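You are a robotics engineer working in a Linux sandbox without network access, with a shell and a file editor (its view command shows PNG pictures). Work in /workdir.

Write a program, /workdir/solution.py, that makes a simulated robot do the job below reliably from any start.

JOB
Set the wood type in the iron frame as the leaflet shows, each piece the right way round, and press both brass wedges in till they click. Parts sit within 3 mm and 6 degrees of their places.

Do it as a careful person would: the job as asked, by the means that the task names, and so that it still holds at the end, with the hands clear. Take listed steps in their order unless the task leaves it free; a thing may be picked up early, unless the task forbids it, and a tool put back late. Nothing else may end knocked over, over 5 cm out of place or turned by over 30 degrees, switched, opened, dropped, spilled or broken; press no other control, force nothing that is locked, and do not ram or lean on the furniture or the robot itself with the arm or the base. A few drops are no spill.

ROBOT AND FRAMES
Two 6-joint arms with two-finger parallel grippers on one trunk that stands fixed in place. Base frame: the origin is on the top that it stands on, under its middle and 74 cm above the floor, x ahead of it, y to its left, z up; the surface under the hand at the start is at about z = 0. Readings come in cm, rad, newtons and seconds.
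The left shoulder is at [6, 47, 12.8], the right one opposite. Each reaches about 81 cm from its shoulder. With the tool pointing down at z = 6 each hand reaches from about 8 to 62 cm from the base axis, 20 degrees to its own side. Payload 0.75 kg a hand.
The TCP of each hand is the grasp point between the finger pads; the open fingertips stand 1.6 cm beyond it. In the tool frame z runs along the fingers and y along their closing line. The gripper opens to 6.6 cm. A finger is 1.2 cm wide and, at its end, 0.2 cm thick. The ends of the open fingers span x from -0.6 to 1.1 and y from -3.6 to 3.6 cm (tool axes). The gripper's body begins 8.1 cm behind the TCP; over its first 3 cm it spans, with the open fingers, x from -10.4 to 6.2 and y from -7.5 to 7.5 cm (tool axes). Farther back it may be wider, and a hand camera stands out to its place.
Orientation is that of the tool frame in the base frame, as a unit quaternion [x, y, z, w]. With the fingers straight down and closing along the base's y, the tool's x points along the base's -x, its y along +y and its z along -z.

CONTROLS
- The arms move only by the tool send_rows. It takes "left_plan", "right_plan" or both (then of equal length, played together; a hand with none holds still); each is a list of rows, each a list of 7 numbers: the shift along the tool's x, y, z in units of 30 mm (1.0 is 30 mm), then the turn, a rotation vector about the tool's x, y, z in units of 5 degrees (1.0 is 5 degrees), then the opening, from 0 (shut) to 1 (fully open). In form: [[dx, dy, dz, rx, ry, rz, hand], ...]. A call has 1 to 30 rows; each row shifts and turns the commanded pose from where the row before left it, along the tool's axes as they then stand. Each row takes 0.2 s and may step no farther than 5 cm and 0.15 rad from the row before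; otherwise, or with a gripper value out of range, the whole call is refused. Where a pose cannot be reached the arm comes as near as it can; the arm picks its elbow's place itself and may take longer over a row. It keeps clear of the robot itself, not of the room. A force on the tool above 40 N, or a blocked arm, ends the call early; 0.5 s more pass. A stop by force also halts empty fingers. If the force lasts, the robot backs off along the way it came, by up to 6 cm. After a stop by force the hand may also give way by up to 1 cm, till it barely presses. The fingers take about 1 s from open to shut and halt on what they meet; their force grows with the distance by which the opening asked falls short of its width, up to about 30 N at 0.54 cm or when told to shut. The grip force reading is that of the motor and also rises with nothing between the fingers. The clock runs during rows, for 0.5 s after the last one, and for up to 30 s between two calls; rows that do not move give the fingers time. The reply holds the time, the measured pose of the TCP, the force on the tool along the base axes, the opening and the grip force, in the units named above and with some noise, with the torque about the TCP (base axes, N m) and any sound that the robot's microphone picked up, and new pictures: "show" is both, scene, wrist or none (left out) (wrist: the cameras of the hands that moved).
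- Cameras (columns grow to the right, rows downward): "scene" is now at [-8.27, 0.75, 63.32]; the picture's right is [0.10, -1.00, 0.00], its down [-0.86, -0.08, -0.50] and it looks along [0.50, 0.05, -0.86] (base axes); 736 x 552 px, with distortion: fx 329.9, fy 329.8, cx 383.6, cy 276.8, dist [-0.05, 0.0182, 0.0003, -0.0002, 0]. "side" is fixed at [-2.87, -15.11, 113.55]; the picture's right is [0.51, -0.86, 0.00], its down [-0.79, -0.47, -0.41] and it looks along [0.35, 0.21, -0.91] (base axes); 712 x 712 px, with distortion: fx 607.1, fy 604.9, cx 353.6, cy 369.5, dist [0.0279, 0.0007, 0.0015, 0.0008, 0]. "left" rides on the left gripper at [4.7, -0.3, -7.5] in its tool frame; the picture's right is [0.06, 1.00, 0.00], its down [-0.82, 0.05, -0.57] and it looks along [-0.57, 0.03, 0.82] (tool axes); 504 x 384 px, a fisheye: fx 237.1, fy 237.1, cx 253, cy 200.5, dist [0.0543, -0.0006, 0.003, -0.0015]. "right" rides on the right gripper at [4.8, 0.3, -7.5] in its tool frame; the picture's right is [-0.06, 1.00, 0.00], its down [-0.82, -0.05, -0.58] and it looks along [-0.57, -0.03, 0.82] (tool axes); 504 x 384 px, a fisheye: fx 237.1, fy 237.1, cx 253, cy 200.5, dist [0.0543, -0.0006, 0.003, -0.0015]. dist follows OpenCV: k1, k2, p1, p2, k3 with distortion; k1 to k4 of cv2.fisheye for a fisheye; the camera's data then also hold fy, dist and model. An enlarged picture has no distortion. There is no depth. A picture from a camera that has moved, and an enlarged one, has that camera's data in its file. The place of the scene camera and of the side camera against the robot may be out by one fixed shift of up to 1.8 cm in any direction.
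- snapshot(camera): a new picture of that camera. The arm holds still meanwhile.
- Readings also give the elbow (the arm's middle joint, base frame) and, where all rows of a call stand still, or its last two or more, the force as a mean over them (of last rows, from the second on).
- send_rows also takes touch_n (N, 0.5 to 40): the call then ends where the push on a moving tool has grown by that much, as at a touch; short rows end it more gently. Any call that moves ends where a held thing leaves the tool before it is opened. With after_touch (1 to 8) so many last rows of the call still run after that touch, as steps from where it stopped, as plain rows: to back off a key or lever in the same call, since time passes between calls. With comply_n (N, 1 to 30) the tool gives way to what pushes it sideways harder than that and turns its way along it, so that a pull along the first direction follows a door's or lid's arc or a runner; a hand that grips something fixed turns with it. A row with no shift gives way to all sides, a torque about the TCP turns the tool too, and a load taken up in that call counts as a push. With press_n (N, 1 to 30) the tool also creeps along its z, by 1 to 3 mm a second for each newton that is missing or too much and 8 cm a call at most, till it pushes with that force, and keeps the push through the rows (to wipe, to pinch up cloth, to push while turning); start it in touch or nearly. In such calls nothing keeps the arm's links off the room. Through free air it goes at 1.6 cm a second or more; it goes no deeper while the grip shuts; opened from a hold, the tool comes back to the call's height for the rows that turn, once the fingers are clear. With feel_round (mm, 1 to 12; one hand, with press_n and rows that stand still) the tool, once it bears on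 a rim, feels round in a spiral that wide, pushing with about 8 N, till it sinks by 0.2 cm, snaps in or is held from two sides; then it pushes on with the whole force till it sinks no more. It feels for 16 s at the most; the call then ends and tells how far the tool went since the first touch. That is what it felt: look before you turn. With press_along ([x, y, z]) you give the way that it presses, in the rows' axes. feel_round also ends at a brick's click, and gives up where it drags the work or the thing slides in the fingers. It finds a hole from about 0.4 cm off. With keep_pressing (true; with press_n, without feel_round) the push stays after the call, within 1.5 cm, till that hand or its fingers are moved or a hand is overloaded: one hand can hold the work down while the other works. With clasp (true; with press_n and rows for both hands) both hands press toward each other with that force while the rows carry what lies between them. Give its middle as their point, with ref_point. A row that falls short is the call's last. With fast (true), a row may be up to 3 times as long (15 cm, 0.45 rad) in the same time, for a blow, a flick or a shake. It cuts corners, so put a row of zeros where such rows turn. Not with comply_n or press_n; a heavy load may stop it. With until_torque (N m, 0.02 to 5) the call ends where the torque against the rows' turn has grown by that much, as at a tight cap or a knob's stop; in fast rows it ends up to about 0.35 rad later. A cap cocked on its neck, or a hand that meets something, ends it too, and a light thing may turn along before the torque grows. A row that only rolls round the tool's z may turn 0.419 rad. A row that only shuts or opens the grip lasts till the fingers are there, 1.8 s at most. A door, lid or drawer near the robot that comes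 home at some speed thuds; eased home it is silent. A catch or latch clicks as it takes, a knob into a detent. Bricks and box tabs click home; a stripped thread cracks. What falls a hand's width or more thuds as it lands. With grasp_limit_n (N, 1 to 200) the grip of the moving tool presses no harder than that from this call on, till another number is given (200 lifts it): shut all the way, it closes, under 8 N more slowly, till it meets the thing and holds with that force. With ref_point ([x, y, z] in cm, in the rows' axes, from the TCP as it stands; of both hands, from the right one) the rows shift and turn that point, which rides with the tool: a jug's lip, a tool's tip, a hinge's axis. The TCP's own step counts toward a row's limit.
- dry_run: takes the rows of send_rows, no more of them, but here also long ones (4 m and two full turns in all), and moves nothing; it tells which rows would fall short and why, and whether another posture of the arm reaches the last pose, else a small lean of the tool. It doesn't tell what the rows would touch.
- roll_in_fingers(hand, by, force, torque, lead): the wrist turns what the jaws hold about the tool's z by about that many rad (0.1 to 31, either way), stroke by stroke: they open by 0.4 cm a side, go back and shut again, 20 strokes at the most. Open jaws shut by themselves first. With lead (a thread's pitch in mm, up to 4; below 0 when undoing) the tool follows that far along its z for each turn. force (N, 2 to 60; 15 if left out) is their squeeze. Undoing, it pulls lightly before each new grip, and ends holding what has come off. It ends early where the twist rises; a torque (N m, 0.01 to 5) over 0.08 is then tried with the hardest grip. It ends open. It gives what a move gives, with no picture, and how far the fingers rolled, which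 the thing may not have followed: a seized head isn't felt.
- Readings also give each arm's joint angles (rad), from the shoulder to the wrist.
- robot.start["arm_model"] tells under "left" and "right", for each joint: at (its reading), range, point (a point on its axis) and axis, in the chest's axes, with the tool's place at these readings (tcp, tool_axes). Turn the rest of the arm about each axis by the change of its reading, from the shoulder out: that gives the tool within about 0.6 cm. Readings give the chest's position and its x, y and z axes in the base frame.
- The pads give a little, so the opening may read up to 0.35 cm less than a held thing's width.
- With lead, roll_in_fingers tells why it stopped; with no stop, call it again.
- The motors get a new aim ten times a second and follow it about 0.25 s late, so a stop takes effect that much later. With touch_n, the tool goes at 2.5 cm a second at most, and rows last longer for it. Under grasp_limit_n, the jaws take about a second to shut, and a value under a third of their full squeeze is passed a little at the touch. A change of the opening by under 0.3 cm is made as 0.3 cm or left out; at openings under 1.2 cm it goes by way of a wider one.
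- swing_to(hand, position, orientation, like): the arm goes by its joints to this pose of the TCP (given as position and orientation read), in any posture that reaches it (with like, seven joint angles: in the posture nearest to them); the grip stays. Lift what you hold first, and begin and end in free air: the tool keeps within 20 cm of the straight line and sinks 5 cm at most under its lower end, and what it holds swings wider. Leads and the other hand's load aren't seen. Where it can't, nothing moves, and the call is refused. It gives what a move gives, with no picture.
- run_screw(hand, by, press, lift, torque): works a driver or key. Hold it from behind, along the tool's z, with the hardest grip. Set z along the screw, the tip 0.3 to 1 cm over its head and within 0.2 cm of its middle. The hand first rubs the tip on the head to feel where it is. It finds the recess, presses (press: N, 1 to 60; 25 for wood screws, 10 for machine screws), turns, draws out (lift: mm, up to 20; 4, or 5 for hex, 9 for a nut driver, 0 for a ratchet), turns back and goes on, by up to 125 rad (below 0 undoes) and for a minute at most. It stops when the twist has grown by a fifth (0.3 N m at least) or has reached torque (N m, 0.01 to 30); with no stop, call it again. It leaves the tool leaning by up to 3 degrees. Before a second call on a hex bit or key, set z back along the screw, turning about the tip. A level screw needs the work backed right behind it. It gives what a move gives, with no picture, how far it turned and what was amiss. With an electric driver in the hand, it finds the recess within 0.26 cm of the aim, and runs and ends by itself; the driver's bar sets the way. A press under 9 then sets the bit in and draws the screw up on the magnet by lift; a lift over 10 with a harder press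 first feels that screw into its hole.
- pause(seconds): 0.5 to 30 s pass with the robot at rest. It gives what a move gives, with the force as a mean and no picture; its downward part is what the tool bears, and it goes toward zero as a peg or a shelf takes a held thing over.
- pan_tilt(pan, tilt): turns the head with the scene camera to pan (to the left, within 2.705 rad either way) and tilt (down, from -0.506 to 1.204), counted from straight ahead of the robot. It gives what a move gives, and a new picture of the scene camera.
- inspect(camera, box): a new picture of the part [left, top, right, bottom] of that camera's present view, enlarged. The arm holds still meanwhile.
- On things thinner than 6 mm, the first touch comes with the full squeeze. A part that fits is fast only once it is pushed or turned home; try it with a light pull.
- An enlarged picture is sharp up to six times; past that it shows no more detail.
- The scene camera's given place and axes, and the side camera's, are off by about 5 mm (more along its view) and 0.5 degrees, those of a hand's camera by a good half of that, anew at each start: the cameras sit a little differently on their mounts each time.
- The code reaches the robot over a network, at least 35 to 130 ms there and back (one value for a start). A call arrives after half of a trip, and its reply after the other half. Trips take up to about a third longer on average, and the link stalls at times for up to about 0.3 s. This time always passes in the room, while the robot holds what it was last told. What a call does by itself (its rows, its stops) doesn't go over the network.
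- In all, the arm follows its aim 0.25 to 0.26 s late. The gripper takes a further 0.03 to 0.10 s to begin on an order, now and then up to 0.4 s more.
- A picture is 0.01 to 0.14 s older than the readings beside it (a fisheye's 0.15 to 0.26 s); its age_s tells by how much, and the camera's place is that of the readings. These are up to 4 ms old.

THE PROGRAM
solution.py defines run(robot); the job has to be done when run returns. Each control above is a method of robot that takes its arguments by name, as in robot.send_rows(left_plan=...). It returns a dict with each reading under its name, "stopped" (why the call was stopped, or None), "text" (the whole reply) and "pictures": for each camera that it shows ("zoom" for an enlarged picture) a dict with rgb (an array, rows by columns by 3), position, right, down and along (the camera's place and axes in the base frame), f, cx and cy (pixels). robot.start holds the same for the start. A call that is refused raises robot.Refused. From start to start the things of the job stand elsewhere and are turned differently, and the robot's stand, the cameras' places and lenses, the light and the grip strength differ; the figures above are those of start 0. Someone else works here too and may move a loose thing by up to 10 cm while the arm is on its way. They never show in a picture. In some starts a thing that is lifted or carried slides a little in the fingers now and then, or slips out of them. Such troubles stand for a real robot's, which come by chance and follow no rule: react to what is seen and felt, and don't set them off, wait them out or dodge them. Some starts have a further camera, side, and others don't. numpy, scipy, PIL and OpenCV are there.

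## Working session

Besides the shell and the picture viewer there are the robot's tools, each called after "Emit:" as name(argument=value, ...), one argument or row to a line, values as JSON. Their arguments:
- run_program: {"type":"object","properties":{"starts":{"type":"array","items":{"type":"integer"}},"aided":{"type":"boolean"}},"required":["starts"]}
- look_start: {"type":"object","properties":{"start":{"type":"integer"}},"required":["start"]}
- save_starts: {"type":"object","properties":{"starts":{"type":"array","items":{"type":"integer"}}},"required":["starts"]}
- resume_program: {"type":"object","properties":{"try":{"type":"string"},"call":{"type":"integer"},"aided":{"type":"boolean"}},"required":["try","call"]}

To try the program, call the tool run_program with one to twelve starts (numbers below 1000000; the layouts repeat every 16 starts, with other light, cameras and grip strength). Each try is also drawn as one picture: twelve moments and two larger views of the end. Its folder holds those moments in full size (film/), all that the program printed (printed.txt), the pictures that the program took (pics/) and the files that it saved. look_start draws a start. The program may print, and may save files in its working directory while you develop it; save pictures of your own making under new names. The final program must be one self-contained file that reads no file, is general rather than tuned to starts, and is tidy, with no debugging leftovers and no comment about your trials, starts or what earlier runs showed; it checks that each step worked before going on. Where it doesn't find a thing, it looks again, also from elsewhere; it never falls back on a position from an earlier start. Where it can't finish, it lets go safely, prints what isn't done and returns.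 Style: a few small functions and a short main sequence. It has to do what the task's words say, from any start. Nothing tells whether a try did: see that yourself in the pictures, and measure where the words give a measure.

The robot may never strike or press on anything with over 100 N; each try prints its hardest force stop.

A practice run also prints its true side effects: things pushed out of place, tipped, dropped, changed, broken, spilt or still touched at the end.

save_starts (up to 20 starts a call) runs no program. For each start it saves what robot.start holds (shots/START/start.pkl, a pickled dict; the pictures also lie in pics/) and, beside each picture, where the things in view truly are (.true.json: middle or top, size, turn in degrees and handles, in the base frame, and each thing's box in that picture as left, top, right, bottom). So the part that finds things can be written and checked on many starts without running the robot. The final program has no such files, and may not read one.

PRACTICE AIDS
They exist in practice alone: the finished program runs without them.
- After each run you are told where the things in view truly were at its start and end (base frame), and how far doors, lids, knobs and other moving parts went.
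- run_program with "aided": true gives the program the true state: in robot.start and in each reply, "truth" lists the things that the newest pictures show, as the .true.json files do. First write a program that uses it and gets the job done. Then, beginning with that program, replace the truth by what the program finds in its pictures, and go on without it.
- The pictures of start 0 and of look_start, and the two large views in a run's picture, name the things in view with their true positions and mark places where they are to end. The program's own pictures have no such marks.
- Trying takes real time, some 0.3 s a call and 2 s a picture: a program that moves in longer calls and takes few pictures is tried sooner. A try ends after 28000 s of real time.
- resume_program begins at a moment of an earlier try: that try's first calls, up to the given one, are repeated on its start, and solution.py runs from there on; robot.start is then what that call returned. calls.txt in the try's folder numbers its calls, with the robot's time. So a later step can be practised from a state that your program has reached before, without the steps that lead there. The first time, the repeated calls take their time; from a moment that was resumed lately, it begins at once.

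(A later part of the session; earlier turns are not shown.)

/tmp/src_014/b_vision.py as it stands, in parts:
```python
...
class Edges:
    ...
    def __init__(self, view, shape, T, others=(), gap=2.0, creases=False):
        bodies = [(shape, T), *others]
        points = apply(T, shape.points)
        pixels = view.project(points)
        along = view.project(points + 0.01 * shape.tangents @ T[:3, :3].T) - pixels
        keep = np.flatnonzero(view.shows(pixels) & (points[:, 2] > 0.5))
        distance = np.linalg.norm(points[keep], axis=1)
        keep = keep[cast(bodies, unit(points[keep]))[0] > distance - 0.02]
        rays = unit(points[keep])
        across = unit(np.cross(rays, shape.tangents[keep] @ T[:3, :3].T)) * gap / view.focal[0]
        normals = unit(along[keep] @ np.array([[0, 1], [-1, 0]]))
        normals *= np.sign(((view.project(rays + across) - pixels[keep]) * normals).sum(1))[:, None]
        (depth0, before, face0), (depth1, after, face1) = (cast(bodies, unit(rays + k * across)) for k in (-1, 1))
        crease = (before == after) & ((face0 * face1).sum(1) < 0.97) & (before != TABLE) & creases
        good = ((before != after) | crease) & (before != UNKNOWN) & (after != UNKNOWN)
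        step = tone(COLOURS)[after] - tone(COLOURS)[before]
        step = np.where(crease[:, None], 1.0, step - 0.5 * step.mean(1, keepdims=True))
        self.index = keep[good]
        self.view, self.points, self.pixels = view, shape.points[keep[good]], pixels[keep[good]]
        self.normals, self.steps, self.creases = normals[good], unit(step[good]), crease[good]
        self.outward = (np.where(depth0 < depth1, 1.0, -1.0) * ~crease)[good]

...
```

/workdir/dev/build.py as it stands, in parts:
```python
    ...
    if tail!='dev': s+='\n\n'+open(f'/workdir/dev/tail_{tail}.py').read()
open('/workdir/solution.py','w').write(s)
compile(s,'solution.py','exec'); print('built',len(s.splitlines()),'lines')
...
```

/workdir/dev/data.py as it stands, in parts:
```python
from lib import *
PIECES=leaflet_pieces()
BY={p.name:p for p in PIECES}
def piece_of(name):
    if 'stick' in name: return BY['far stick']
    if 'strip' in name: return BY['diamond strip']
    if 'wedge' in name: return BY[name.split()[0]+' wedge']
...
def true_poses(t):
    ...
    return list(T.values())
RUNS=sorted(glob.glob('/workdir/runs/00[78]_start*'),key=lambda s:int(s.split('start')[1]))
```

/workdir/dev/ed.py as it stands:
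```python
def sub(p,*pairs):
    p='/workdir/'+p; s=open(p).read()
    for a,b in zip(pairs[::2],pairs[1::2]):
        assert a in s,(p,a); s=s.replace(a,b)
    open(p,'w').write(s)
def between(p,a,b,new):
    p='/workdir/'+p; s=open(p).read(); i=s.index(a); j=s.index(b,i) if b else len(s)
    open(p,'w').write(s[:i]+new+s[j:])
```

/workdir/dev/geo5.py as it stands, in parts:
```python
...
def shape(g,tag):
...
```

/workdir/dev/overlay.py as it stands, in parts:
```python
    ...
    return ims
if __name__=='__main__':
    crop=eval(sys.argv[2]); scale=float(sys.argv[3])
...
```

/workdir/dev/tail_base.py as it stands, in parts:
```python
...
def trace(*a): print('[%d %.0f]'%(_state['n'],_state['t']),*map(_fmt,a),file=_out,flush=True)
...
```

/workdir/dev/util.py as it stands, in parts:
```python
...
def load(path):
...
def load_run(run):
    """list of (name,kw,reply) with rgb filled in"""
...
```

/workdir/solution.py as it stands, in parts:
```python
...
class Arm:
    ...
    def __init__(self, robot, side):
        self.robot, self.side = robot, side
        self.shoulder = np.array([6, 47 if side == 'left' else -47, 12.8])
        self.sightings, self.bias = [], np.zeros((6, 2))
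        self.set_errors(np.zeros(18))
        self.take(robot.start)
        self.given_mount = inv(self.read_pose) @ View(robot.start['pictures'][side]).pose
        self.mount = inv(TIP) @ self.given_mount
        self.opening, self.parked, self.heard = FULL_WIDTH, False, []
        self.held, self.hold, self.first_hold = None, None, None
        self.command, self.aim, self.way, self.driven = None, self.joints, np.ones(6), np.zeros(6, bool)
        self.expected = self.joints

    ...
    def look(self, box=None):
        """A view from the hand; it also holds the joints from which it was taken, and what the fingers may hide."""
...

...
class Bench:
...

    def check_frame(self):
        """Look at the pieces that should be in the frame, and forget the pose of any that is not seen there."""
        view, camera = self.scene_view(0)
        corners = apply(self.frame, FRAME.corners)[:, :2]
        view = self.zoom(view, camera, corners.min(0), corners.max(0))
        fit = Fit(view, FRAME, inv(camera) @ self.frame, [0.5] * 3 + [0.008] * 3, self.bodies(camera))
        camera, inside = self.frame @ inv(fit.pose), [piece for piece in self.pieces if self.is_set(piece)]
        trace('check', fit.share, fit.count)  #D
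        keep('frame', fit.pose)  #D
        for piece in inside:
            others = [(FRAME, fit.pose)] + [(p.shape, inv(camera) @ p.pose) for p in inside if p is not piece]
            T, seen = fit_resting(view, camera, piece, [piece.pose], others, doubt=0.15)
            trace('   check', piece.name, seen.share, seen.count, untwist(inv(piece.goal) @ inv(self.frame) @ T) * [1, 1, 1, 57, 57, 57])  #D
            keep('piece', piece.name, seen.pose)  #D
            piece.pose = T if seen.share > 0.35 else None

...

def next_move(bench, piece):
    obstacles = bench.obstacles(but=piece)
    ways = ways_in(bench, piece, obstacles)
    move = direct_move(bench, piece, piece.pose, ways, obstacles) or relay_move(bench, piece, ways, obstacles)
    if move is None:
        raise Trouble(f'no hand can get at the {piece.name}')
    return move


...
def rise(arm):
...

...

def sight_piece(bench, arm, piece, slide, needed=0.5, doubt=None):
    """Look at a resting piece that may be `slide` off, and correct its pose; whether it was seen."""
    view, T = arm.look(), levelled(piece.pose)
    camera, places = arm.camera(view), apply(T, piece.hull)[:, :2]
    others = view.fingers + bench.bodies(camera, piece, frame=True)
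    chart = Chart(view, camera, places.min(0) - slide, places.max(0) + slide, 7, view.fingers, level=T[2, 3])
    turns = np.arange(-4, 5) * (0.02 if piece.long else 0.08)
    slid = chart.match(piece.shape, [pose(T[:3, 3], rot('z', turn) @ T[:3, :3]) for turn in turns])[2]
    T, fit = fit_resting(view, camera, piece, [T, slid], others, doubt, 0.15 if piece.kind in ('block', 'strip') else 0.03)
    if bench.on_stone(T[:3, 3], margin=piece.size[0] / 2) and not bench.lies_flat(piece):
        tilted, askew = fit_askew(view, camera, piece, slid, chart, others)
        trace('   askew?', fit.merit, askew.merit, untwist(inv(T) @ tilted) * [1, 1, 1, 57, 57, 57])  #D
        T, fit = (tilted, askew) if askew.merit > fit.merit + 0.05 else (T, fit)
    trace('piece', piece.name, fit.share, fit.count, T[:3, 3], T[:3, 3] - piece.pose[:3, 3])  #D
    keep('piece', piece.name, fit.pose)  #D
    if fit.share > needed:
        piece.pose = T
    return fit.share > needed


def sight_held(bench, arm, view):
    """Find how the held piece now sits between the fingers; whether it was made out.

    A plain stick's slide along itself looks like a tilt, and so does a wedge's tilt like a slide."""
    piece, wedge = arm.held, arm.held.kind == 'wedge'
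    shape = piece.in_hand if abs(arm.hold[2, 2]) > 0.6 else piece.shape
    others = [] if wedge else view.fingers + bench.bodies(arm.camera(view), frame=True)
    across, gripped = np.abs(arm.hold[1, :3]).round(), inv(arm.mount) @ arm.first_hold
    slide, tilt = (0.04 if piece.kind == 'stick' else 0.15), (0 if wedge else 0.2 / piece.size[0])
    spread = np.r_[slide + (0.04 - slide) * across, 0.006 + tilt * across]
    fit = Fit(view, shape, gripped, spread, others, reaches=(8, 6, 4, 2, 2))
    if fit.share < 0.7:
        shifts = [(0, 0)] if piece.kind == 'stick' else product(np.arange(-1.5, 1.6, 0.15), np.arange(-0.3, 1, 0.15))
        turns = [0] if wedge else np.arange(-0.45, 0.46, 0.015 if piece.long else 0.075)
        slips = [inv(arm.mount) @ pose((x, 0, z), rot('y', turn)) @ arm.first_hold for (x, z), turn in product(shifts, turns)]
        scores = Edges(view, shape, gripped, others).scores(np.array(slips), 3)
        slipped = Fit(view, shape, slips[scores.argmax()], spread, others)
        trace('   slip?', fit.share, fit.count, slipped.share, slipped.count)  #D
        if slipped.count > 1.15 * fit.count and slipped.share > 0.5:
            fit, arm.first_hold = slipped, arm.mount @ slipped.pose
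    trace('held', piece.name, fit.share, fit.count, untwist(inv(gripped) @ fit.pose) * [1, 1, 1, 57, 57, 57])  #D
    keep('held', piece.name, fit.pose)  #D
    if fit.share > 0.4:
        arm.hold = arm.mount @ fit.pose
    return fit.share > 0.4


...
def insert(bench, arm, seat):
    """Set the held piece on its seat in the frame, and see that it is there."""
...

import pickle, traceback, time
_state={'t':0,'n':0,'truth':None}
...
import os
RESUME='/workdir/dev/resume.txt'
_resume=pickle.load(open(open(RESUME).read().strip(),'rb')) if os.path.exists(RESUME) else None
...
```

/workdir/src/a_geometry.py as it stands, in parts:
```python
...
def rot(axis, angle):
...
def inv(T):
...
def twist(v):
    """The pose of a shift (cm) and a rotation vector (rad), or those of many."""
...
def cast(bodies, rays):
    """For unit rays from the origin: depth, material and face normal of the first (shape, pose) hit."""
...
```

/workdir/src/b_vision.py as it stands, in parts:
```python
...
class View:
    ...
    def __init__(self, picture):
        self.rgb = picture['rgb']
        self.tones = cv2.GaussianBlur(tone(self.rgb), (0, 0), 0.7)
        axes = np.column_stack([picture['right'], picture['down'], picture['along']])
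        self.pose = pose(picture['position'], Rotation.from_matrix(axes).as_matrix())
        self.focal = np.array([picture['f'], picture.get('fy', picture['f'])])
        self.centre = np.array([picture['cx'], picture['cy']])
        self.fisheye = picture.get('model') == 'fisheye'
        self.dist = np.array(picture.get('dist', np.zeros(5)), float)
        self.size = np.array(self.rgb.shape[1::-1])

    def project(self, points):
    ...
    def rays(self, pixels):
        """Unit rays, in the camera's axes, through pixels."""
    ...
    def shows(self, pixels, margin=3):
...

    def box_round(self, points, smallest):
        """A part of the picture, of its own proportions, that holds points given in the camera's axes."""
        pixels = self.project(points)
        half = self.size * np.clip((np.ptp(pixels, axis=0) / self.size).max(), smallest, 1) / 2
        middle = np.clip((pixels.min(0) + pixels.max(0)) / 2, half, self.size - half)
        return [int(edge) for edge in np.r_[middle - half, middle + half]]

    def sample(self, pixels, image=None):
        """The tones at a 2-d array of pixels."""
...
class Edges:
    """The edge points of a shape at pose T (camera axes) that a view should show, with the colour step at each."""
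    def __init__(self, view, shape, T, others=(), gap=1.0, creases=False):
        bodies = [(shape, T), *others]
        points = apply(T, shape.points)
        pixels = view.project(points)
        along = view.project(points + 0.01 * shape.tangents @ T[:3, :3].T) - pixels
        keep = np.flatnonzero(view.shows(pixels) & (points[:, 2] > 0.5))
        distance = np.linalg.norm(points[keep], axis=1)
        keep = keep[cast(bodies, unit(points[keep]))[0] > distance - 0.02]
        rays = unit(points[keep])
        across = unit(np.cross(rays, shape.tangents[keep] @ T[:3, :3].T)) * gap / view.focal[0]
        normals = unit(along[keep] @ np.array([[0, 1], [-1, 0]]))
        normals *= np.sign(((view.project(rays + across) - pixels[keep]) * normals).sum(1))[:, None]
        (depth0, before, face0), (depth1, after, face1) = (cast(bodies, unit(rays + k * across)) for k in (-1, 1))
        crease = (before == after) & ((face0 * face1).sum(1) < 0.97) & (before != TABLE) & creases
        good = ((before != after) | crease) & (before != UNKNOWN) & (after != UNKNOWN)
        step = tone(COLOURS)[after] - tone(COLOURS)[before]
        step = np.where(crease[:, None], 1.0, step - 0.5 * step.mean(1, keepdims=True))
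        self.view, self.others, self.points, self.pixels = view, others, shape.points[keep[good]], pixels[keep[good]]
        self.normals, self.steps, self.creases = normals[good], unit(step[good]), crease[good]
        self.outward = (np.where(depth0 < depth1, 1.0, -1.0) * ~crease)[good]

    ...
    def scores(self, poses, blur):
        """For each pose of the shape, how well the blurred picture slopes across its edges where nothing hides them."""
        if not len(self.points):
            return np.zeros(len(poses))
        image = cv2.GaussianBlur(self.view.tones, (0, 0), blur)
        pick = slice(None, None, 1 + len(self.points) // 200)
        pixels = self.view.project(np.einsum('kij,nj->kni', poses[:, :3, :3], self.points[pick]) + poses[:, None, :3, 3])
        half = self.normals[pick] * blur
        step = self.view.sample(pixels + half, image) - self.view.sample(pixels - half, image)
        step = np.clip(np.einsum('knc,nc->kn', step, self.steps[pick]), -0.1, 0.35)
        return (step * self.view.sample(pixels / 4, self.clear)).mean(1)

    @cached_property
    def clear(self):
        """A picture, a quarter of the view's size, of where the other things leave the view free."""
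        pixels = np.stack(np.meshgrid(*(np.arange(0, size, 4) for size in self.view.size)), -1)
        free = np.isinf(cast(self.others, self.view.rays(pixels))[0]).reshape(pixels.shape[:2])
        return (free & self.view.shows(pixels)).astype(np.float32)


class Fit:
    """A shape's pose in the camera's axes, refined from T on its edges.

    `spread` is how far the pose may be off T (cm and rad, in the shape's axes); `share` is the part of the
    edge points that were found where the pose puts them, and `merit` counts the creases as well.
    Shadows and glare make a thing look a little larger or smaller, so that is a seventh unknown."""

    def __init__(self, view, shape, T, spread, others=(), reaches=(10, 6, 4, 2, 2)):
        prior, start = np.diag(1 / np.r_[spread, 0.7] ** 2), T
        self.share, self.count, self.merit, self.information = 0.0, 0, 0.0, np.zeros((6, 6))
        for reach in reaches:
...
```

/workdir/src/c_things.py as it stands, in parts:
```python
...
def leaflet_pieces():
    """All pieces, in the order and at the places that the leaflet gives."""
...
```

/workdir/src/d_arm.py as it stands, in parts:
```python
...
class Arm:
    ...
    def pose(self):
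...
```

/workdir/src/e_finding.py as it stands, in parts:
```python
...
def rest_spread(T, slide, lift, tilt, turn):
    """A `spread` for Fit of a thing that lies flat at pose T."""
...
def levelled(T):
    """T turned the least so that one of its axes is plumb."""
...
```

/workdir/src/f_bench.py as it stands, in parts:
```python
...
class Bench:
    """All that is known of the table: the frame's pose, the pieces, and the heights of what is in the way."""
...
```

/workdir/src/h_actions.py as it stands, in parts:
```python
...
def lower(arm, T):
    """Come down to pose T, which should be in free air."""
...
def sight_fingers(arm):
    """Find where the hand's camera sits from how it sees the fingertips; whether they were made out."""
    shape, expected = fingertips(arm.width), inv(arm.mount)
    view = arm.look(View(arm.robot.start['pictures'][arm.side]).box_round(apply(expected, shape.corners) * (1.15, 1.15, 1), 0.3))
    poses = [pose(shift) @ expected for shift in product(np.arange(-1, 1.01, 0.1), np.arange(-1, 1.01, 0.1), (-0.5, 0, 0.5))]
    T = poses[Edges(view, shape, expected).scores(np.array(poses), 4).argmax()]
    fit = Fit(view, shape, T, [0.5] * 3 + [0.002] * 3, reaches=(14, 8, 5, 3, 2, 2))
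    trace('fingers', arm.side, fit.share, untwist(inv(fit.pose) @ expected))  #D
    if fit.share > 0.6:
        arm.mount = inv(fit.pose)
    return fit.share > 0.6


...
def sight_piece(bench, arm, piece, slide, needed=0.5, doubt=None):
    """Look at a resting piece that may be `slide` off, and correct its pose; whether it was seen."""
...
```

```bash
cd /workdir && grep -v -e match -e route -e settle runs/017_start11/trace.txt | sed -n '/MOVE near stick/,/TROUBLE/p' | head -52 | grep -e TRUE -e touch -e held | cut -c1-150; cd dev; python overlay.py 017_start11 None 1 142 148 159 161 179 223
```

```text
[142 311] held near stick 0.73 159 [ 0.01  0.04 -0.02 -0.05  3.69 -0.51]
[148 318] held near stick 0.64 146 [-0.    0.02 -0.01 -0.    0.36 -0.08]
[151 322] touch [ 0.   -0.7  -0.19] [1.26 1.07 1.47] aim [1.43 1.   1.15] [ 2.4  4.7 16.6] 1.22
[151 322]    TRUE spacing stick [27.2, -0.4, 3.4] 90.00 tilt 4 true-believed [-1.02 -2.03 -0.77]
[153 327] touch [-0.11  0.26  0.04] [-0.11  1.29  0.75] aim [-0.45  1.    0.4 ] [2.4 3.5 3.9] 1.31
[153 327]    TRUE spacing stick [27.4, 0.0, 2.7] 91.00 tilt 0 true-believed [-0.05 -2.06 -0.75]
[154 328] touch [-0.57 -0.72  0.12] [-0.1   1.29  0.75] aim [-0.   1.   0.2] [6.3 8.6 3. ] 1.33
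[154 328]    TRUE spacing stick [27.4, 0.0, 2.7] 91.00 tilt 0 true-believed [-0.06 -2.06 -0.75]
[155 330] touch [-0.53 -0.76 -0.67] [-0.08  0.28  0.77] aim [ 0.   -0.2   0.15] [ 7.  10.1  2.5] 1.36
[155 330]    TRUE spacing stick [26.4, 0.0, 2.7] 90.00 tilt 0 true-believed [-0.08 -2.05 -0.77]
[156 331] touch [-0.45 -1.   -0.66] [-0.08  0.26  0.76] aim [ 0.   -0.1  -0.05] [ 0.4 -5.7 15.3] 1.37
[156 331]    TRUE spacing stick [26.4, 0.0, 2.7] 90.00 tilt 0 true-believed [-0.08 -2.03 -0.76]
[159 335] held near stick 0.81 176 [ 0.01 -0.01 -0.09 -0.04  4.21 -0.34]
[161 338] held near stick 0.78 174 [-0.    0.01 -0.01 -0.    0.18  0.01]
[163 341] touch [ 0.52 -0.4  -0.36] [-1.61  1.03  1.49] aim [-1.43  1.    1.15] [ 0.2  0.  15. ] 1.44
[163 341]    TRUE spacing stick [27.1, 1.6, 3.4] 90.00 tilt 4 true-believed [-0.16 -2.11 -0.79]
[167 349] touch [ 0.12 -0.15  0.84] [0.03 0.59 0.67] aim [0.45 1.   0.4 ] [-4.8 -8.7  5. ] 1.42
[167 349]    TRUE spacing stick [26.7, 0.0, 2.7] 92.00 tilt 0 true-believed [-0.2  -2.06 -0.67]
[168 350] touch [-0.29 -0.08  0.9 ] [-0.05  0.8   0.64] aim [-0.   1.   0.2] [-11.2 -19.8  13. ] 1.42
[168 350]    TRUE spacing stick [26.9, 0.0, 2.7] 93.00 tilt 0 true-believed [-0.12 -2.07 -0.64]
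[169 351] touch [-0.14 -0.91 -0.69] [-0.06  0.19  0.65] aim [ 0.   -0.2   0.15] [6.4 8.6 1.4] 1.45
[169 351]    TRUE spacing stick [26.3, 0.0, 2.7] 91.00 tilt 0 true-believed [-0.1  -2.06 -0.65]
[170 352] touch [-0.56 -0.69 -0.63] [-0.06  0.18  0.63] aim [ 0.   -0.1  -0.05] [-0.5 -4.5 14.4] 1.45
[170 352]    TRUE spacing stick [26.3, 0.0, 2.7] 91.00 tilt 0 true-believed [-0.1  -2.05 -0.63]
[173 356] held near stick 0.64 145 [-0.   -0.02 -0.01  0.01  0.88  0.41]
[179 363] held near stick 0.65 157 [-0.02  0.04 -0.03 -0.03  4.17  0.15]
[181 367] touch [-0.22 -0.28 -0.18] [1.45 1.11 1.39] aim [1.43 1.   1.15] [-1.2 -3.   8.2] 1.45
[181 367]    TRUE spacing stick [27.2, -1.5, 3.4] 90.00 tilt 4 true-believed [-0.11 -2.07 -0.69]
[185 375] touch [-0.26  0.43  0.03] [-0.11  1.25  0.62] aim [-0.45  1.    0.4 ] [4.  4.2 2.3] 1.48
[185 375]    TRUE spacing stick [27.4, 0.0, 2.7] 91.00 tilt 0 true-believed [-0.05 -2.02 -0.62]
[186 376] touch [-0.61 -0.8  -0.07] [-0.06  1.19  0.61] aim [-0.   1.   0.2] [ 6.  10.7  0.8] 1.51
[186 376]    TRUE spacing stick [27.4, 0.0, 2.7] 91.00 tilt 0 true-believed [-0.1  -1.96 -0.61]
[187 377] touch [-0.43 -0.82 -0.2 ] [-0.05  0.08  0.64] aim [ 0.   -0.2   0.15] [ 7.  10.9  0.9] 1.53
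```

View /workdir/pics/a.png

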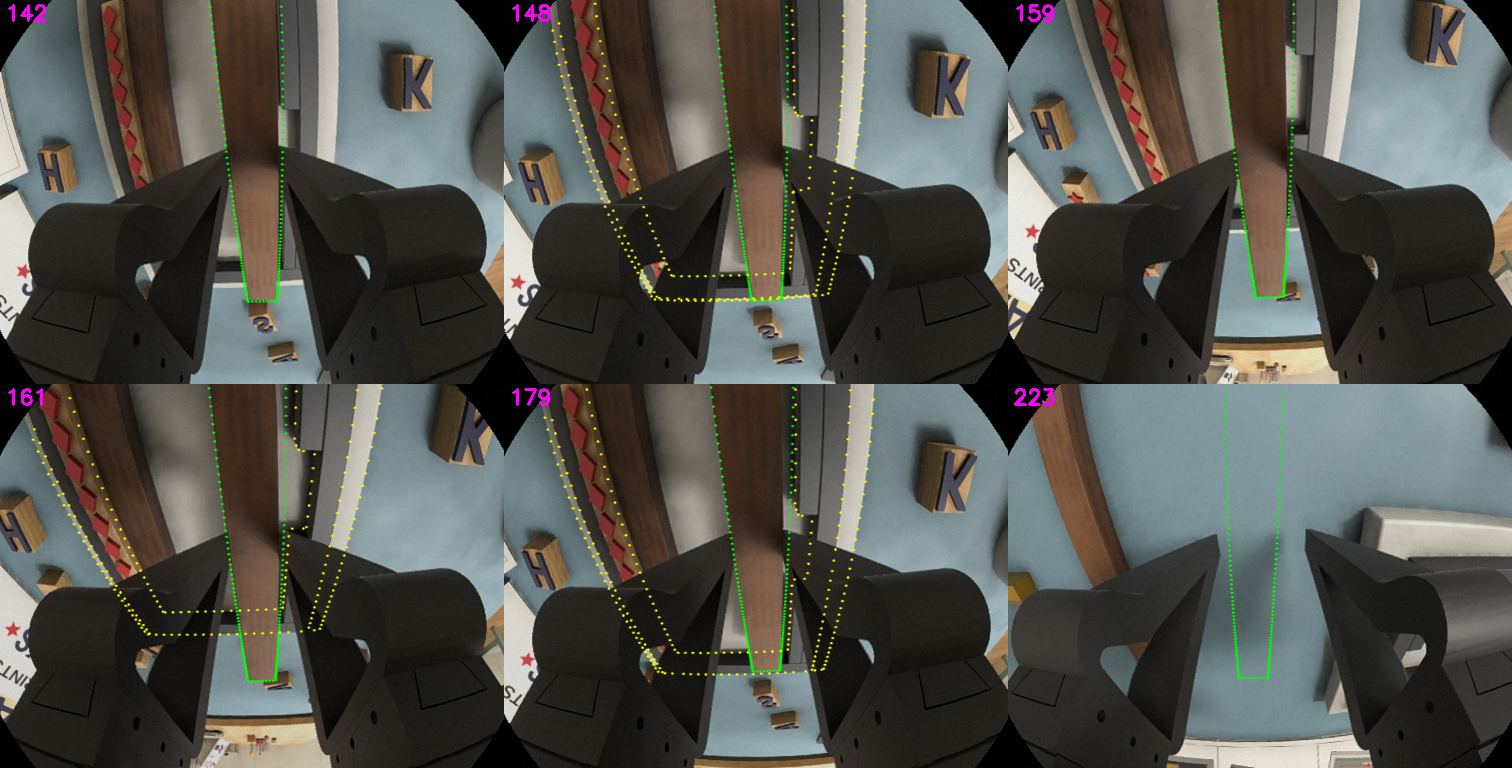

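```bash
cd /workdir && cat dev/lib.py dev/data.py
mkdir -p dev/cases /tmp/rp; cat > dev/replay.py <<'E'
"""Replay logged runs through their own solution.py and record the state before each look."""
import sys,os,glob,pickle,numpy as np
sys.path.insert(0,'/workdir/dev')
from util import load_run
class Done(BaseException): pass
class Fake:
    class Refused(Exception): pass
    def __init__(s,log): s.log=log; s.n=0; s.start=log[0][2]
    def __getattr__(s,name):
        def f(**kw):
            s.n+=1
            if s.n>=len(s.log): raise Done()
            assert s.log[s.n][0]==name,(s.n,name,s.log[s.n][0])
            return s.log[s.n][2]
        return f
def state(bench):
    return pickle.dumps(dict(bench={k:v for k,v in vars(bench).items() if k not in('robot','pieces','arms','heights')},
        pieces=[{k:v for k,v in vars(p).items() if k in('pose','moves')} for p in bench.pieces],
        arms=[{k:(v.name if k=='held' and v else v) for k,v in vars(a).items() if k not in('robot','sightings')} for a in bench.arms]))
def replay(run):
    log=load_run(run); robot=Fake(log); G={'__name__':'sol'}; os.chdir('/tmp/rp'); cases=[]
    src=open(run+'/solution.py').read(); src=src[:src.index('import pickle, traceback')]
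    G.update(trace=lambda *a:None,keep=lambda *a:None,truth=lambda *a:None,save_state=lambda *a:None)
    exec(src,G); B={}
    def wrap(name):
        f=G[name]
        def g(bench,arm,*a,**k):
            c=dict(kind=name,n=robot.n+(name=='sight_piece'),state=state(bench),arm=arm.side,caller=sys._getframe(1).f_code.co_name,kw=k)
            if name=='sight_piece': c.update(piece=a[0].name,slide=a[1])
            r=f(bench,arm,*a,**k); c.update(result=r,after=state(bench)); cases.append(c); return r
        G[name]=g
    wrap('sight_piece'); wrap('sight_held')
    def wrapm(name):
        f=getattr(G['Bench'],name)
        def g(bench,*a,**k):
            B['b']=bench; c=dict(kind=name,n=robot.n+1,state=state(bench)); cases.append(c); r=f(bench,*a,**k); c.update(after=state(bench)); return r
        setattr(G['Bench'],name,g)
    wrapm('check_frame'); wrapm('survey')
    m=G['next_move']
    def nm(bench,piece):
        cases.append(dict(kind='next_move',n=robot.n,state=state(bench),piece=piece.name)); return m(bench,piece)
    G['next_move']=nm
    try: G['run'](robot)
    except (Done,Exception) as e: print('ended',type(e).__name__,str(e)[:60])
    print(run,robot.n,len(log),len(cases))
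    pickle.dump(dict(cases=cases,heights=B['b'].heights),open('/workdir/dev/cases/'+os.path.basename(run)+'.pkl','wb'))
if __name__=='__main__':
    for run in sorted(sum((glob.glob('/workdir/runs/'+a+'*') for a in sys.argv[1:]),[])): replay(run)
E
cd dev; (python replay.py 016 015 > /tmp/r1.txt 2>&1 &) ; python replay.py 017 2>&1 | grep -v -e Looking -e "Not done"; sleep 20; cat /tmp/r1.txt
```

```text
import glob,os
for _f in sorted(glob.glob('/workdir/src/*.py')): exec(compile(open(_f).read(),_f,'exec'))
from util import *
np.set_printoptions(linewidth=200,suppress=True,precision=2)
def trace(*a): print(*a)
def keep(*a): pass
def draw(view,edges,img=None,found=None,scale=1):
    img=cv2.resize(view.rgb,None,fx=scale,fy=scale,interpolation=cv2.INTER_CUBIC) if img is None else img
    for i,p in enumerate(edges.pixels):
        c=(255,0,255) if edges.creases[i] else (0,255,0)
        q=((p+.5)*scale-.5)
        cv2.circle(img,tuple((q*16).astype(int)),12,c,-1,cv2.LINE_AA,4)
    return img
def truth(*a): pass
def save_state(*a): pass
from lib import *
PIECES=leaflet_pieces()
BY={p.name:p for p in PIECES}
def piece_of(name):
    if 'stick' in name: return BY['far stick']
    if 'strip' in name: return BY['diamond strip']
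    if 'wedge' in name: return BY[name.split()[0]+' wedge']
    w=name.split(); return BY[(w[1].upper() if w[0]=='letter' else w[0])+' block']
def true_poses(t):
    p=piece_of(t['name']); P=flat(*t['centre'][:2],0,np.radians(t['yaw']))
    if p.kind!='wedge': return [raised(P,p.size[2]/2)]
    return [P@flat(0,0,0.9,np.radians(a+(90 if 'short' in p.name else 0)))@pose(turn=rot('x',np.pi/2)) for a in (0,180)]
def things(log):
    T={}
    for n,kw,d in log:
        for t in d.get('truth') or []:
            if not any(k in t['name'] for k in('card','leaflet','pad')): T[t['name'],tuple(t['centre'])]=t
    return list(T.values())
RUNS=sorted(glob.glob('/workdir/runs/00[78]_start*'),key=lambda s:int(s.split('start')[1]))
ended ValueError matmul: Input operand 1 does not have enough dimensions (has
/workdir/runs/017_start10 361 362 63
ended ValueError matmul: Input operand 1 does not have enough dimensions (has
/workdir/runs/017_start11 612 613 101
The type is set, and both wedges have clicked.
/workdir/runs/017_start12 599 600 97
The type is set, and both wedges have clicked.
/workdir/runs/017_start13 516 517 92
/workdir/runs/017_start14 392 393 63
The type is set, and both wedges have clicked.
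/workdir/runs/017_start15 570 571 94
The type is set, and both wedges have clicked.
/workdir/runs/017_start17 565 566 90
/workdir/runs/017_start9 90 91 4
ended IndexError tuple index out of range
/workdir/runs/015_start0 65 588 2
ended IndexError tuple index out of range
/workdir/runs/015_start2 65 595 2
ended IndexError tuple index out of range
/workdir/runs/015_start3 73 550 2
ended IndexError tuple index out of range
/workdir/runs/015_start4 68 646 2
Looking again, because the right arm was stopped: stopped in row 10 (right hand): the held thing left the tool; the commanded pose is now the measured one.
The type is set, and both wedges have clicked.
/workdir/runs/016_start5 555 556 85
Looking again, because the left hand met something on its way down.
Looking again, because the right arm was stopped: stopped in row 9 (right hand): the held thing left the tool; the commanded pose is now the measured one.
The type is set, and both wedges have clicked.
/workdir/runs/016_start6 609 610 103
The type is set, and both wedges have clicked.
/workdir/runs/016_start7 525 526 80
Looking again, because the far stick was not seen in its place.
Looking again, because the star block is not where it was.
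The type is set, and both wedges have clicked.
/workdir/runs/016_start8 565 566 90
```

```bash
cd /workdir/dev && rm cases/015*; cat > cases.py <<'E'
from lib import *
import lib,sys
class Fake:
    class Refused(Exception): pass
    def __init__(s,log,n): s.log=log; s.n=n-1; s.start=log[0][2]
    def __getattr__(s,name):
        def f(**kw):
            s.n+=1; assert s.log[s.n][0]==name,(s.n,name,s.log[s.n][0]); return s.log[s.n][2]
        return f
_pieces=leaflet_pieces(); 
import copy
lib.leaflet_pieces=lambda:[copy.copy(p) for p in _pieces]
def restore(log,c,heights=None,key='state'):
    b=Bench(Fake(log,c['n'])); st=pickle.loads(c[key]); vars(b).update(st['bench']); b.heights=heights
    for p,d in zip(b.pieces,st['pieces']): vars(p).update(d)
    for a,d in zip(b.arms,st['arms']):
        vars(a).update(d); a.held=next((p for p in b.pieces if p.name==d['held']),None); a.sightings=[1]
    b.by={p.name:p for p in b.pieces}; b.arm={a.side:a for a in b.arms}
    return b
def cases(kind,pat='*'):
    for f in sorted(sum((glob.glob(f'/workdir/dev/cases/{p}.pkl') for p in pat.split(',')),[])):
        run=os.path.basename(f)[:-4]; D=pickle.load(open(f,'rb')); log=load_run('/workdir/runs/'+run)
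        for c in D['cases']:
            if c['kind']==kind: c['heights']=D['heights']; yield run,log,c
def quiet(): lib.trace=lambda *a:None
def true_at(log,n,piece,near):
    while not log[n][2].get('truth'): n-=1
    key=piece.name.replace(' block',' type').replace('far ','').replace('near ','').replace('diamond ','').replace(' wedge',' brass').lower()
    ts=sorted((t for t in log[n][2]['truth'] if (' '+key) in ' '+t['name']),key=lambda t:np.linalg.norm(t['centre']-near))
    return ts[0] if ts else None
E
cat > t_sight.py <<'E'
from cases import *
import time
out=[]; last={}
def tr(*a):
    if a[0]=='piece': last['share']=a[2]; last['T']=a[4]
lib.trace=tr
for run,log,c in cases('sight_piece',sys.argv[2] if len(sys.argv)>2 else '*'):
    b=restore(log,c); p=b.by[c['piece']]; t0=time.time()
    r=sight_piece(b,b.arm[c['arm']],p,c['slide'],**c['kw'])
    t=true_at(log,c['n'],p,p.pose[:3,3])
    out.append(dict(run=run,n=c['n'],piece=p.name,caller=c['caller'],slide=c['slide'],ok=r,share=last['share'],pose=p.pose,true=t,frame=b.frame,time=time.time()-t0))
pickle.dump(out,open(f'/tmp/sight_{sys.argv[1]}.pkl','wb'))
E
export OMP_NUM_THREADS=1 OPENBLAS_NUM_THREADS=1; time python t_sight.py old; python - <<'E'
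import pickle,numpy as np
o=pickle.load(open('/tmp/sight_old.pkl','rb')); print(len(o),np.mean([x['time'] for x in o]))
print(o[0]['true'])
E
```

```text
446 0.11043572693127687
{'name': 'diamond border strip', 'centre': [32.2, -18.4, 1.2], 'size': [21.4, 1.2, 2.3], 'yaw': 174.0, 'tilt': 0, 'foot_top_z': [0.0, 2.3]}
real	1m5.175s
user	1m4.317s
sys	0m0.540s
```

```bash
cd /workdir/dev && cat > ev_sight.py <<'E'
import pickle,sys,numpy as np
np.set_printoptions(precision=2,suppress=True,linewidth=200)
from scipy.optimize import least_squares
def errs(o):
    for run in {x['run'] for x in o}:
        xs=[x for x in o if x['run']==run and x['true']]
        A=np.array([x['pose'][:2,3] for x in xs]); B=np.array([x['true']['centre'][:2] for x in xs])
        w=np.array([x['caller']=='insert' or x['slide']<1 for x in xs])
        def f(v): 
            c,s=np.cos(v[2]),np.sin(v[2]); return (A-(33,0))@np.array([[c,s],[-s,c]])*(1+v[3])+(33,0)+v[:2]-B
        v=least_squares(lambda v:f(v)[w].ravel(),[0,0,0,0],loss='cauchy',f_scale=0.1).x
        for x,e in zip(xs,f(v)):
            T=x['pose']; x['e']=np.r_[e,T[2,3]-x['true']['centre'][2]]
            x['ey']=(np.degrees(np.arctan2(T[1,0],T[0,0])+v[2])-x['true']['yaw']+45)%90-45
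    return o
R={k:errs(pickle.load(open(f'/tmp/sight_{k}.pkl','rb'))) for k in sys.argv[1:]}
for k,o in R.items():
    for c,sl in (('pick',2.5),('pick',0.8),('insert',1.2)):
        for kind in ('block','stick','strip','wedge'):
            xs=[x for x in o if x['caller']==c and x['slide']==sl and kind in x['piece'] and 'e' in x]
            sh=np.array([x['share'] for x in xs]); e=np.array([np.linalg.norm(x['e'][:2]) for x in xs if x['ok']])
            print(k,c,sl,kind,len(xs),'fail',sum(not x['ok'] for x in xs),'share',np.percentile(sh,[0,5,50]),'err',np.percentile(e,[50,95,100]),'z',np.percentile([abs(x['e'][2]) for x in xs if x['ok']],[50,100]),'yaw',np.percentile([abs(x['ey']) for x in xs if x['ok']],[50,100]))
    print('time',np.mean([x['time'] for x in o]))
a,b=list(R.values())[0],list(R.values())[-1]
for x,y in zip(a,b):
    if 'e' in y and (not y['ok'] or not x['ok'] or np.abs(x['pose']-y['pose']).max()>0.15): print(x['run'],x['n'],x['piece'],x['caller'],x['slide'],'%.2f %.2f'%(x['share'],y['share']),x['e'],y['e'],'%.1f %.1f'%(x['ey'],y['ey']),'flip' if (x['pose'][:3,:3]*y['pose'][:3,:3]).sum()<2.5 else '')
E
python - <<'E'
from ed import *
between('src/e_finding.py','def fit_resting','def fit_askew','''def likeliest(view, camera, shape, T, others):
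    """The few poses, slid and turned a little from T on a level, at which a view best shows the shape's edges."""
    steps = np.array(list(product(range(-8, 9), range(-8, 9), range(-3, 4))))
    poses = twist(0.1 * np.c_[steps[:, :2], np.zeros((len(steps), 3)), steps[:, 2] / shape.radius])
    poses = inv(camera) @ pose(T[:3, 3]) @ poses @ pose(turn=T[:3, :3])
    scores = Edges(view, shape, inv(camera) @ T, others).scores(poses, 1.5)
    for _ in range(3):
        best = scores.argmax()
        scores[np.abs(steps - steps[best])[:, :2].max(1) < 2] = -1
        yield poses[best]


def fit_resting(view, camera, piece, poses, others=(), doubt=None, lift=0.03):
    """Fit a piece that lies flat near one of some poses; it is turned half round if that fits better by `doubt`."""
    spread = rest_spread(poses[0], 0.3, lift, 0.003, 0.1)

    def best_fit(turn):
        turned = [pose(T[:3, 3], rot('z', turn) @ T[:3, :3]) for T in poses]
        starts = [inv(camera) @ turned[0]] + [P for T in turned for P in likeliest(view, camera, piece.shape, T, others)]
        return max((Fit(view, piece.shape, T, spread, others, reaches=(4, 3, 2, 2)) for T in starts), key=lambda fit: fit.merit)

    best = best_fit(0)
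    if doubt is not None and not (piece.symmetric and abs(poses[0][2, 2]) > 0.5):
        turned = best_fit(np.pi)
        trace('      merits', piece.name, best.merit, turned.merit)  #D
        best = turned if turned.merit > best.merit + doubt else best
    return levelled(camera @ best.pose), best


''')
E
export OMP_NUM_THREADS=1 OPENBLAS_NUM_THREADS=1; python t_sight.py new; python ev_sight.py old new
```

```text
old pick 2.5 block 94 fail 1 share [0.   0.7  0.92] err [0.07 0.16 0.21] z [0.04 0.22] yaw [0.32 1.21]
old pick 2.5 stick 26 fail 0 share [0.67 0.77 0.94] err [0.44 0.71 0.78] z [0.   0.01] yaw [0.23 0.8 ]
old pick 2.5 strip 11 fail 0 share [0.63 0.68 0.81] err [0.1 0.2 0.2] z [0.16 0.31] yaw [0.34 0.62]
old pick 2.5 wedge 25 fail 0 share [0.64 0.65 0.74] err [0.08 0.23 0.26] z [0.   0.24] yaw [0.28 0.79]
old pick 0.8 block 93 fail 1 share [0.69 0.75 0.95] err [0.07 0.19 0.27] z [0.08 0.33] yaw [0.32 1.  ]
old pick 0.8 stick 26 fail 1 share [0.03 0.67 0.78] err [0.51 0.79 0.96] z [0.   0.01] yaw [0.22 0.96]
old pick 0.8 strip 11 fail 1 share [0.66 0.7  0.82] err [0.1  0.22 0.23] z [0.11 0.33] yaw [0.34 0.64]
old pick 0.8 wedge 25 fail 2 share [0.58 0.62 0.88] err [0.11 0.41 0.5 ] z [0.03 0.15] yaw [0.6  2.15]
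old insert 1.2 block 84 fail 1 share [0.09 0.5  0.73] err [0.05 0.1  0.37] z [0.04 0.6 ] yaw [0.24 5.2 ]
old insert 1.2 stick 22 fail 2 share [0.32 0.33 0.65] err [0.14 0.2  0.22] z [0. 0.] yaw [0.47 1.54]
old insert 1.2 strip 11 fail 0 share [0.45 0.48 0.62] err [0.06 0.12 0.15] z [0.09 0.2 ] yaw [0.35 0.62]
old insert 1.2 wedge 18 fail 0 share [0.55 0.67 0.77] err [0.09 0.2  0.27] z [0.1 0.1] yaw [0.45 1.39]
time 0.11043572693127687
new pick 2.5 block 94 fail 1 share [0.   0.7  0.92] err [0.07 0.16 0.2 ] z [0.05 0.22] yaw [0.32 1.09]
new pick 2.5 stick 26 fail 0 share [0.74 0.79 0.94] err [0.4  0.72 0.79] z [0.   0.01] yaw [0.25 0.8 ]
new pick 2.5 strip 11 fail 0 share [0.63 0.68 0.81] err [0.09 0.2  0.22] z [0.16 0.31] yaw [0.32 0.63]
new pick 2.5 wedge 25 fail 0 share [0.64 0.65 0.74] err [0.08 0.24 0.26] z [0.   0.24] yaw [0.3  0.84]
new pick 0.8 block 93 fail 0 share [0.7  0.75 0.95] err [0.07 0.19 0.26] z [0.07 0.33] yaw [0.32 0.99]
new pick 0.8 stick 26 fail 1 share [0.03 0.69 0.79] err [0.5  0.79 0.98] z [0.   0.01] yaw [0.21 0.96]
new pick 0.8 strip 11 fail 1 share [0.66 0.71 0.82] err [0.1  0.21 0.22] z [0.11 0.33] yaw [0.34 0.64]
new pick 0.8 wedge 25 fail 1 share [0.58 0.62 0.82] err [0.13 0.41 0.56] z [0.03 0.15] yaw [0.49 1.67]
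new insert 1.2 block 84 fail 3 share [0.29 0.44 0.72] err [0.05 0.1  0.8 ] z [0.05 0.16] yaw [0.22 5.18]
new insert 1.2 stick 22 fail 0 share [0.39 0.45 0.66] err [0.15 0.23 0.93] z [0.   0.01] yaw [0.24 0.66]
new insert 1.2 strip 11 fail 0 share [0.52 0.54 0.61] err [0.06 0.16 0.16] z [0.11 0.24] yaw [0.31 0.65]
new insert 1.2 wedge 18 fail 0 share [0.46 0.59 0.79] err [0.08 0.19 0.27] z [0.1 0.1] yaw [0.59 1.15]
time 0.3809029366403417
016_start5 100 far stick pick 0.8 0.67 0.71 [-0.31  0.   -0.  ] [-0.12  0.05 -0.01] -0.3 -0.1 
016_start5 127 far stick pick 2.5 0.67 0.76 [-0.5   0.02 -0.01] [-0.24 -0.02 -0.01] 0.3 0.3 
016_start7 80 diamond strip pick 0.8 0.66 0.66 [-0.09 -0.1  -0.22] [-0.09 -0.12 -0.22] 0.1 0.1 
016_start7 139 far stick insert 1.2 0.83 0.81 [ 0.06 -0.17 -0.  ] [0.07 0.17 0.  ] 0.6 0.7 
016_start7 292 N block insert 1.2 0.45 0.29 [ 0.05 -0.01 -0.1 ] [-0.05  0.41 -0.05] -0.2 0.2 
016_start8 118 far stick insert 1.2 0.32 0.54 [0.02 0.06 0.  ] [ 0.08 -0.06 -0.  ] 0.7 0.4 
016_start8 171 near stick insert 1.2 0.38 0.45 [ 0.14 -0.02 -0.  ] [-0.92 -0.07  0.01] -1.5 0.0 
016_start8 177 star block pick 2.5 0.00 0.00 [ 3.55 -7.76 -0.05] [ 3.57 -7.77 -0.05] -1.3 -1.3 
016_start8 307 N block insert 1.2 0.76 0.33 [ 0.05 -0.02  0.02] [-0.05  0.41 -0.05] 0.6 -1.0 
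016_start8 503 long wedge insert 1.2 0.78 0.72 [ 0.   -0.09 -0.1 ] [ 0.    0.08 -0.1 ] 0.7 0.0 
017_start10 314 H block insert 1.2 0.61 0.54 [ 0.29 -0.23  0.6 ] [ 0.04  0.03 -0.06] -0.5 -0.3 
017_start11 223 near stick pick 0.8 0.03 0.03 [1.63 8.8  0.  ] [1.62 8.81 0.  ] -0.7 -0.7 
017_start11 534 long wedge pick 0.8 0.60 0.60 [0.13 0.05 0.24] [0.14 0.06 0.24] 0.2 0.2 
017_start11 576 short wedge pick 0.8 0.70 0.72 [-0.01  0.02 -0.  ] [ 0.05 -0.31 -0.02] 0.1 -0.5 
017_start12 429 heart block insert 1.2 0.80 0.34 [ 0.08 -0.05  0.08] [ 0.04  0.32 -0.05] 0.4 0.7 
017_start14 333 H block insert 1.2 0.09 0.47 [ 0.11  0.55 -0.05] [-0.8   0.   -0.03] 0.0 -0.7 
017_start15 129 far stick insert 1.2 0.33 0.68 [0.07 0.07 0.  ] [ 0.13 -0.19  0.  ] -0.7 -0.3 
017_start15 283 N block insert 1.2 0.68 0.39 [-0.04  0.   -0.04] [-0.62  0.01 -0.04] 0.4 0.1 
017_start15 372 T block pick 0.8 0.69 0.70 [-0.04 -0.05  0.11] [-0.03 -0.06  0.02] 0.6 0.5 
017_start15 557 short wedge insert 1.2 0.75 0.46 [-0.14 -0.12 -0.1 ] [ 0.03 -0.12 -0.1 ] -1.4 -0.8 
```

```bash
cd /workdir/dev && python - <<'E'
from ed import *
between('src/b_vision.py','''
    @cached_property
    def clear(self):''','''

class Fit:''','')
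sub('src/b_vision.py','self.view.sample(pixels / 4, self.clear)','self.view.sample(pixels / 4, self.view.clear)',
'''        self.size = np.array(self.rgb.shape[1::-1])
''','''        self.size, self.fingers = np.array(self.rgb.shape[1::-1]), []
''',
'''    def box_round(self''','''    @cached_property
    def clear(self):
        """A picture, a quarter of the view's size, of where the fingers leave the view free."""
        pixels = np.stack(np.meshgrid(*(np.arange(0, size, 4) for size in self.size)), -1)
        free = np.isinf(cast(self.fingers, self.rays(pixels))[0]).reshape(pixels.shape[:2])
        return (free & self.shows(pixels)).astype(np.float32)

    def box_round(self''',
'self.view, self.others, self.points, self.pixels = view, others, shape','self.view, self.points, self.pixels = view, shape')
sub('src/h_actions.py','''    poses = [pose(shift) @ expected''','''    view.fingers = []
    poses = [pose(shift) @ expected''')
E
export OMP_NUM_THREADS=1 OPENBLAS_NUM_THREADS=1; python t_sight.py new; python ev_sight.py old new | grep -v ^old
```

```text
time 0.11043572693127687
new pick 2.5 block 94 fail 1 share [0.   0.7  0.92] err [0.07 0.17 0.2 ] z [0.05 0.22] yaw [0.32 1.09]
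new pick 2.5 stick 26 fail 0 share [0.74 0.79 0.94] err [0.4  0.72 0.79] z [0.   0.01] yaw [0.24 0.8 ]
new pick 2.5 strip 11 fail 0 share [0.63 0.68 0.81] err [0.1  0.2  0.22] z [0.16 0.31] yaw [0.33 0.63]
new pick 2.5 wedge 25 fail 0 share [0.64 0.65 0.74] err [0.08 0.23 0.26] z [0.   0.24] yaw [0.29 0.84]
new pick 0.8 block 93 fail 0 share [0.7  0.75 0.95] err [0.07 0.19 0.26] z [0.07 0.33] yaw [0.32 1.  ]
new pick 0.8 stick 26 fail 1 share [0.03 0.69 0.79] err [0.5  0.79 0.98] z [0.   0.01] yaw [0.21 0.96]
new pick 0.8 strip 11 fail 1 share [0.66 0.71 0.82] err [0.11 0.22 0.23] z [0.11 0.33] yaw [0.35 0.64]
new pick 0.8 wedge 25 fail 1 share [0.58 0.62 0.82] err [0.12 0.41 0.57] z [0.03 0.15] yaw [0.49 1.67]
new insert 1.2 block 84 fail 0 share [0.51 0.53 0.73] err [0.05 0.1  0.29] z [0.04 0.16] yaw [0.26 1.01]
new insert 1.2 stick 22 fail 0 share [0.39 0.42 0.67] err [0.16 0.22 0.23] z [0.   0.01] yaw [0.29 1.58]
new insert 1.2 strip 11 fail 0 share [0.53 0.55 0.62] err [0.06 0.17 0.18] z [0.11 0.25] yaw [0.32 0.64]
new insert 1.2 wedge 18 fail 0 share [0.57 0.65 0.8 ] err [0.09 0.19 0.27] z [0.1 0.1] yaw [0.41 1.41]
time 0.3572517521178241
016_start5 100 far stick pick 0.8 0.67 0.71 [-0.31  0.   -0.  ] [-0.12  0.05 -0.01] -0.3 -0.1 
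016_start5 127 far stick pick 2.5 0.67 0.76 [-0.5   0.02 -0.01] [-0.24 -0.02 -0.01] 0.3 0.3 
016_start7 80 diamond strip pick 0.8 0.66 0.66 [-0.09 -0.1  -0.22] [-0.09 -0.11 -0.22] 0.1 0.1 
016_start8 118 far stick insert 1.2 0.32 0.54 [0.02 0.06 0.  ] [ 0.07 -0.06 -0.  ] 0.7 0.4 
016_start8 177 star block pick 2.5 0.00 0.00 [ 3.55 -7.76 -0.05] [ 3.56 -7.76 -0.05] -1.3 -1.3 
016_start8 503 long wedge insert 1.2 0.78 0.82 [ 0.   -0.09 -0.1 ] [-0.02  0.06 -0.1 ] 0.7 -1.3 
017_start10 314 H block insert 1.2 0.61 0.56 [ 0.29 -0.23  0.6 ] [ 0.04  0.02 -0.05] -0.5 -0.4 
017_start11 223 near stick pick 0.8 0.03 0.03 [1.63 8.8  0.  ] [1.62 8.81 0.  ] -0.7 -0.7 
017_start11 534 long wedge pick 0.8 0.60 0.60 [0.13 0.05 0.24] [0.14 0.06 0.24] 0.2 0.2 
017_start11 576 short wedge pick 0.8 0.70 0.72 [-0.01  0.02 -0.  ] [ 0.05 -0.31 -0.02] 0.1 -0.5 
017_start13 343 H block insert 1.2 0.44 0.56 [ 0.06 -0.06 -0.07] [ 0.28 -0.09 -0.02] -0.2 -0.1 
017_start14 333 H block insert 1.2 0.09 0.71 [ 0.11  0.55 -0.05] [-0.02 -0.   -0.01] 0.0 -0.4 
017_start15 100 diamond strip insert 1.2 0.62 0.53 [-0.01 -0.02 -0.09] [ 0.05 -0.17 -0.25] 0.5 0.0 
017_start15 129 far stick insert 1.2 0.33 0.68 [0.07 0.07 0.  ] [ 0.14 -0.19  0.  ] -0.7 -0.3 
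017_start15 372 T block pick 0.8 0.69 0.70 [-0.04 -0.05  0.11] [-0.03 -0.06  0.02] 0.6 0.5 
```

```bash
cd /workdir && for r in runs/016_* runs/017_*; do echo -n "$r: "; grep MOVE $r/trace.txt | python -c "
import sys,re
for l in sys.stdin:
    w=re.sub(r'\[[^\]]*\]','R',l).split(); print(w[2],w[4][0],'' if w[5]=='final' else 'RELAY',w[6],'(%d,%d)'%(float(w[8]),float(w[9])),end='; ') if float(w[6])>1.5 or w[5]!='final' else 0
print()"; done
```

```text
runs/016_start5: long r  2.00 (50,40); short r  2.11 (50,40); 
runs/016_start6: H l RELAY -0.79 (0,0); heart l  3.53 (11,11); long r RELAY 1.16 (0,0); long r RELAY 1.18 (0,0); long l  1.97 (50,40); short r  2.13 (45,45); 
runs/016_start7: diamond r  1.56 (33,33); long r  1.97 (50,40); short r  2.13 (50,40); 
runs/016_start8: star l  1.51 (33,33); H l  1.63 (33,33); T l RELAY -0.78 (0,0); heart l  3.55 (33,33); long r  2.00 (50,40); short r  1.97 (50,40); 
runs/017_start10: diamond r  1.72 (22,22); 
runs/017_start11: long r RELAY 1.17 (0,0); long r  1.96 (50,40); short r  2.11 (50,40); 
runs/017_start12: T l RELAY -0.78 (0,0); long r RELAY 1.25 (0,0); long r  1.98 (50,40); short r RELAY 1.19 (0,0); short r  1.96 (50,40); 
runs/017_start13: K r  3.82 (0,0); long r RELAY 1.25 (0,0); long r  1.97 (50,40); short r  2.12 (50,40); 
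runs/017_start14: A l  1.64 (33,33); H l  1.96 (33,33); 
runs/017_start15: H r RELAY 2.34 (19,19); T l  1.92 (33,33); heart l RELAY -0.77 (0,0); long r RELAY 1.17 (0,0); long l  1.97 (50,40); short r  1.98 (50,40); 
runs/017_start17: A l RELAY -0.61 (0,0); H l  1.71 (33,33); T l  2.96 (33,33); heart l  5.57 (33,33); long r  2.00 (50,40); short r  2.14 (45,45); 
runs/017_start9: 
```

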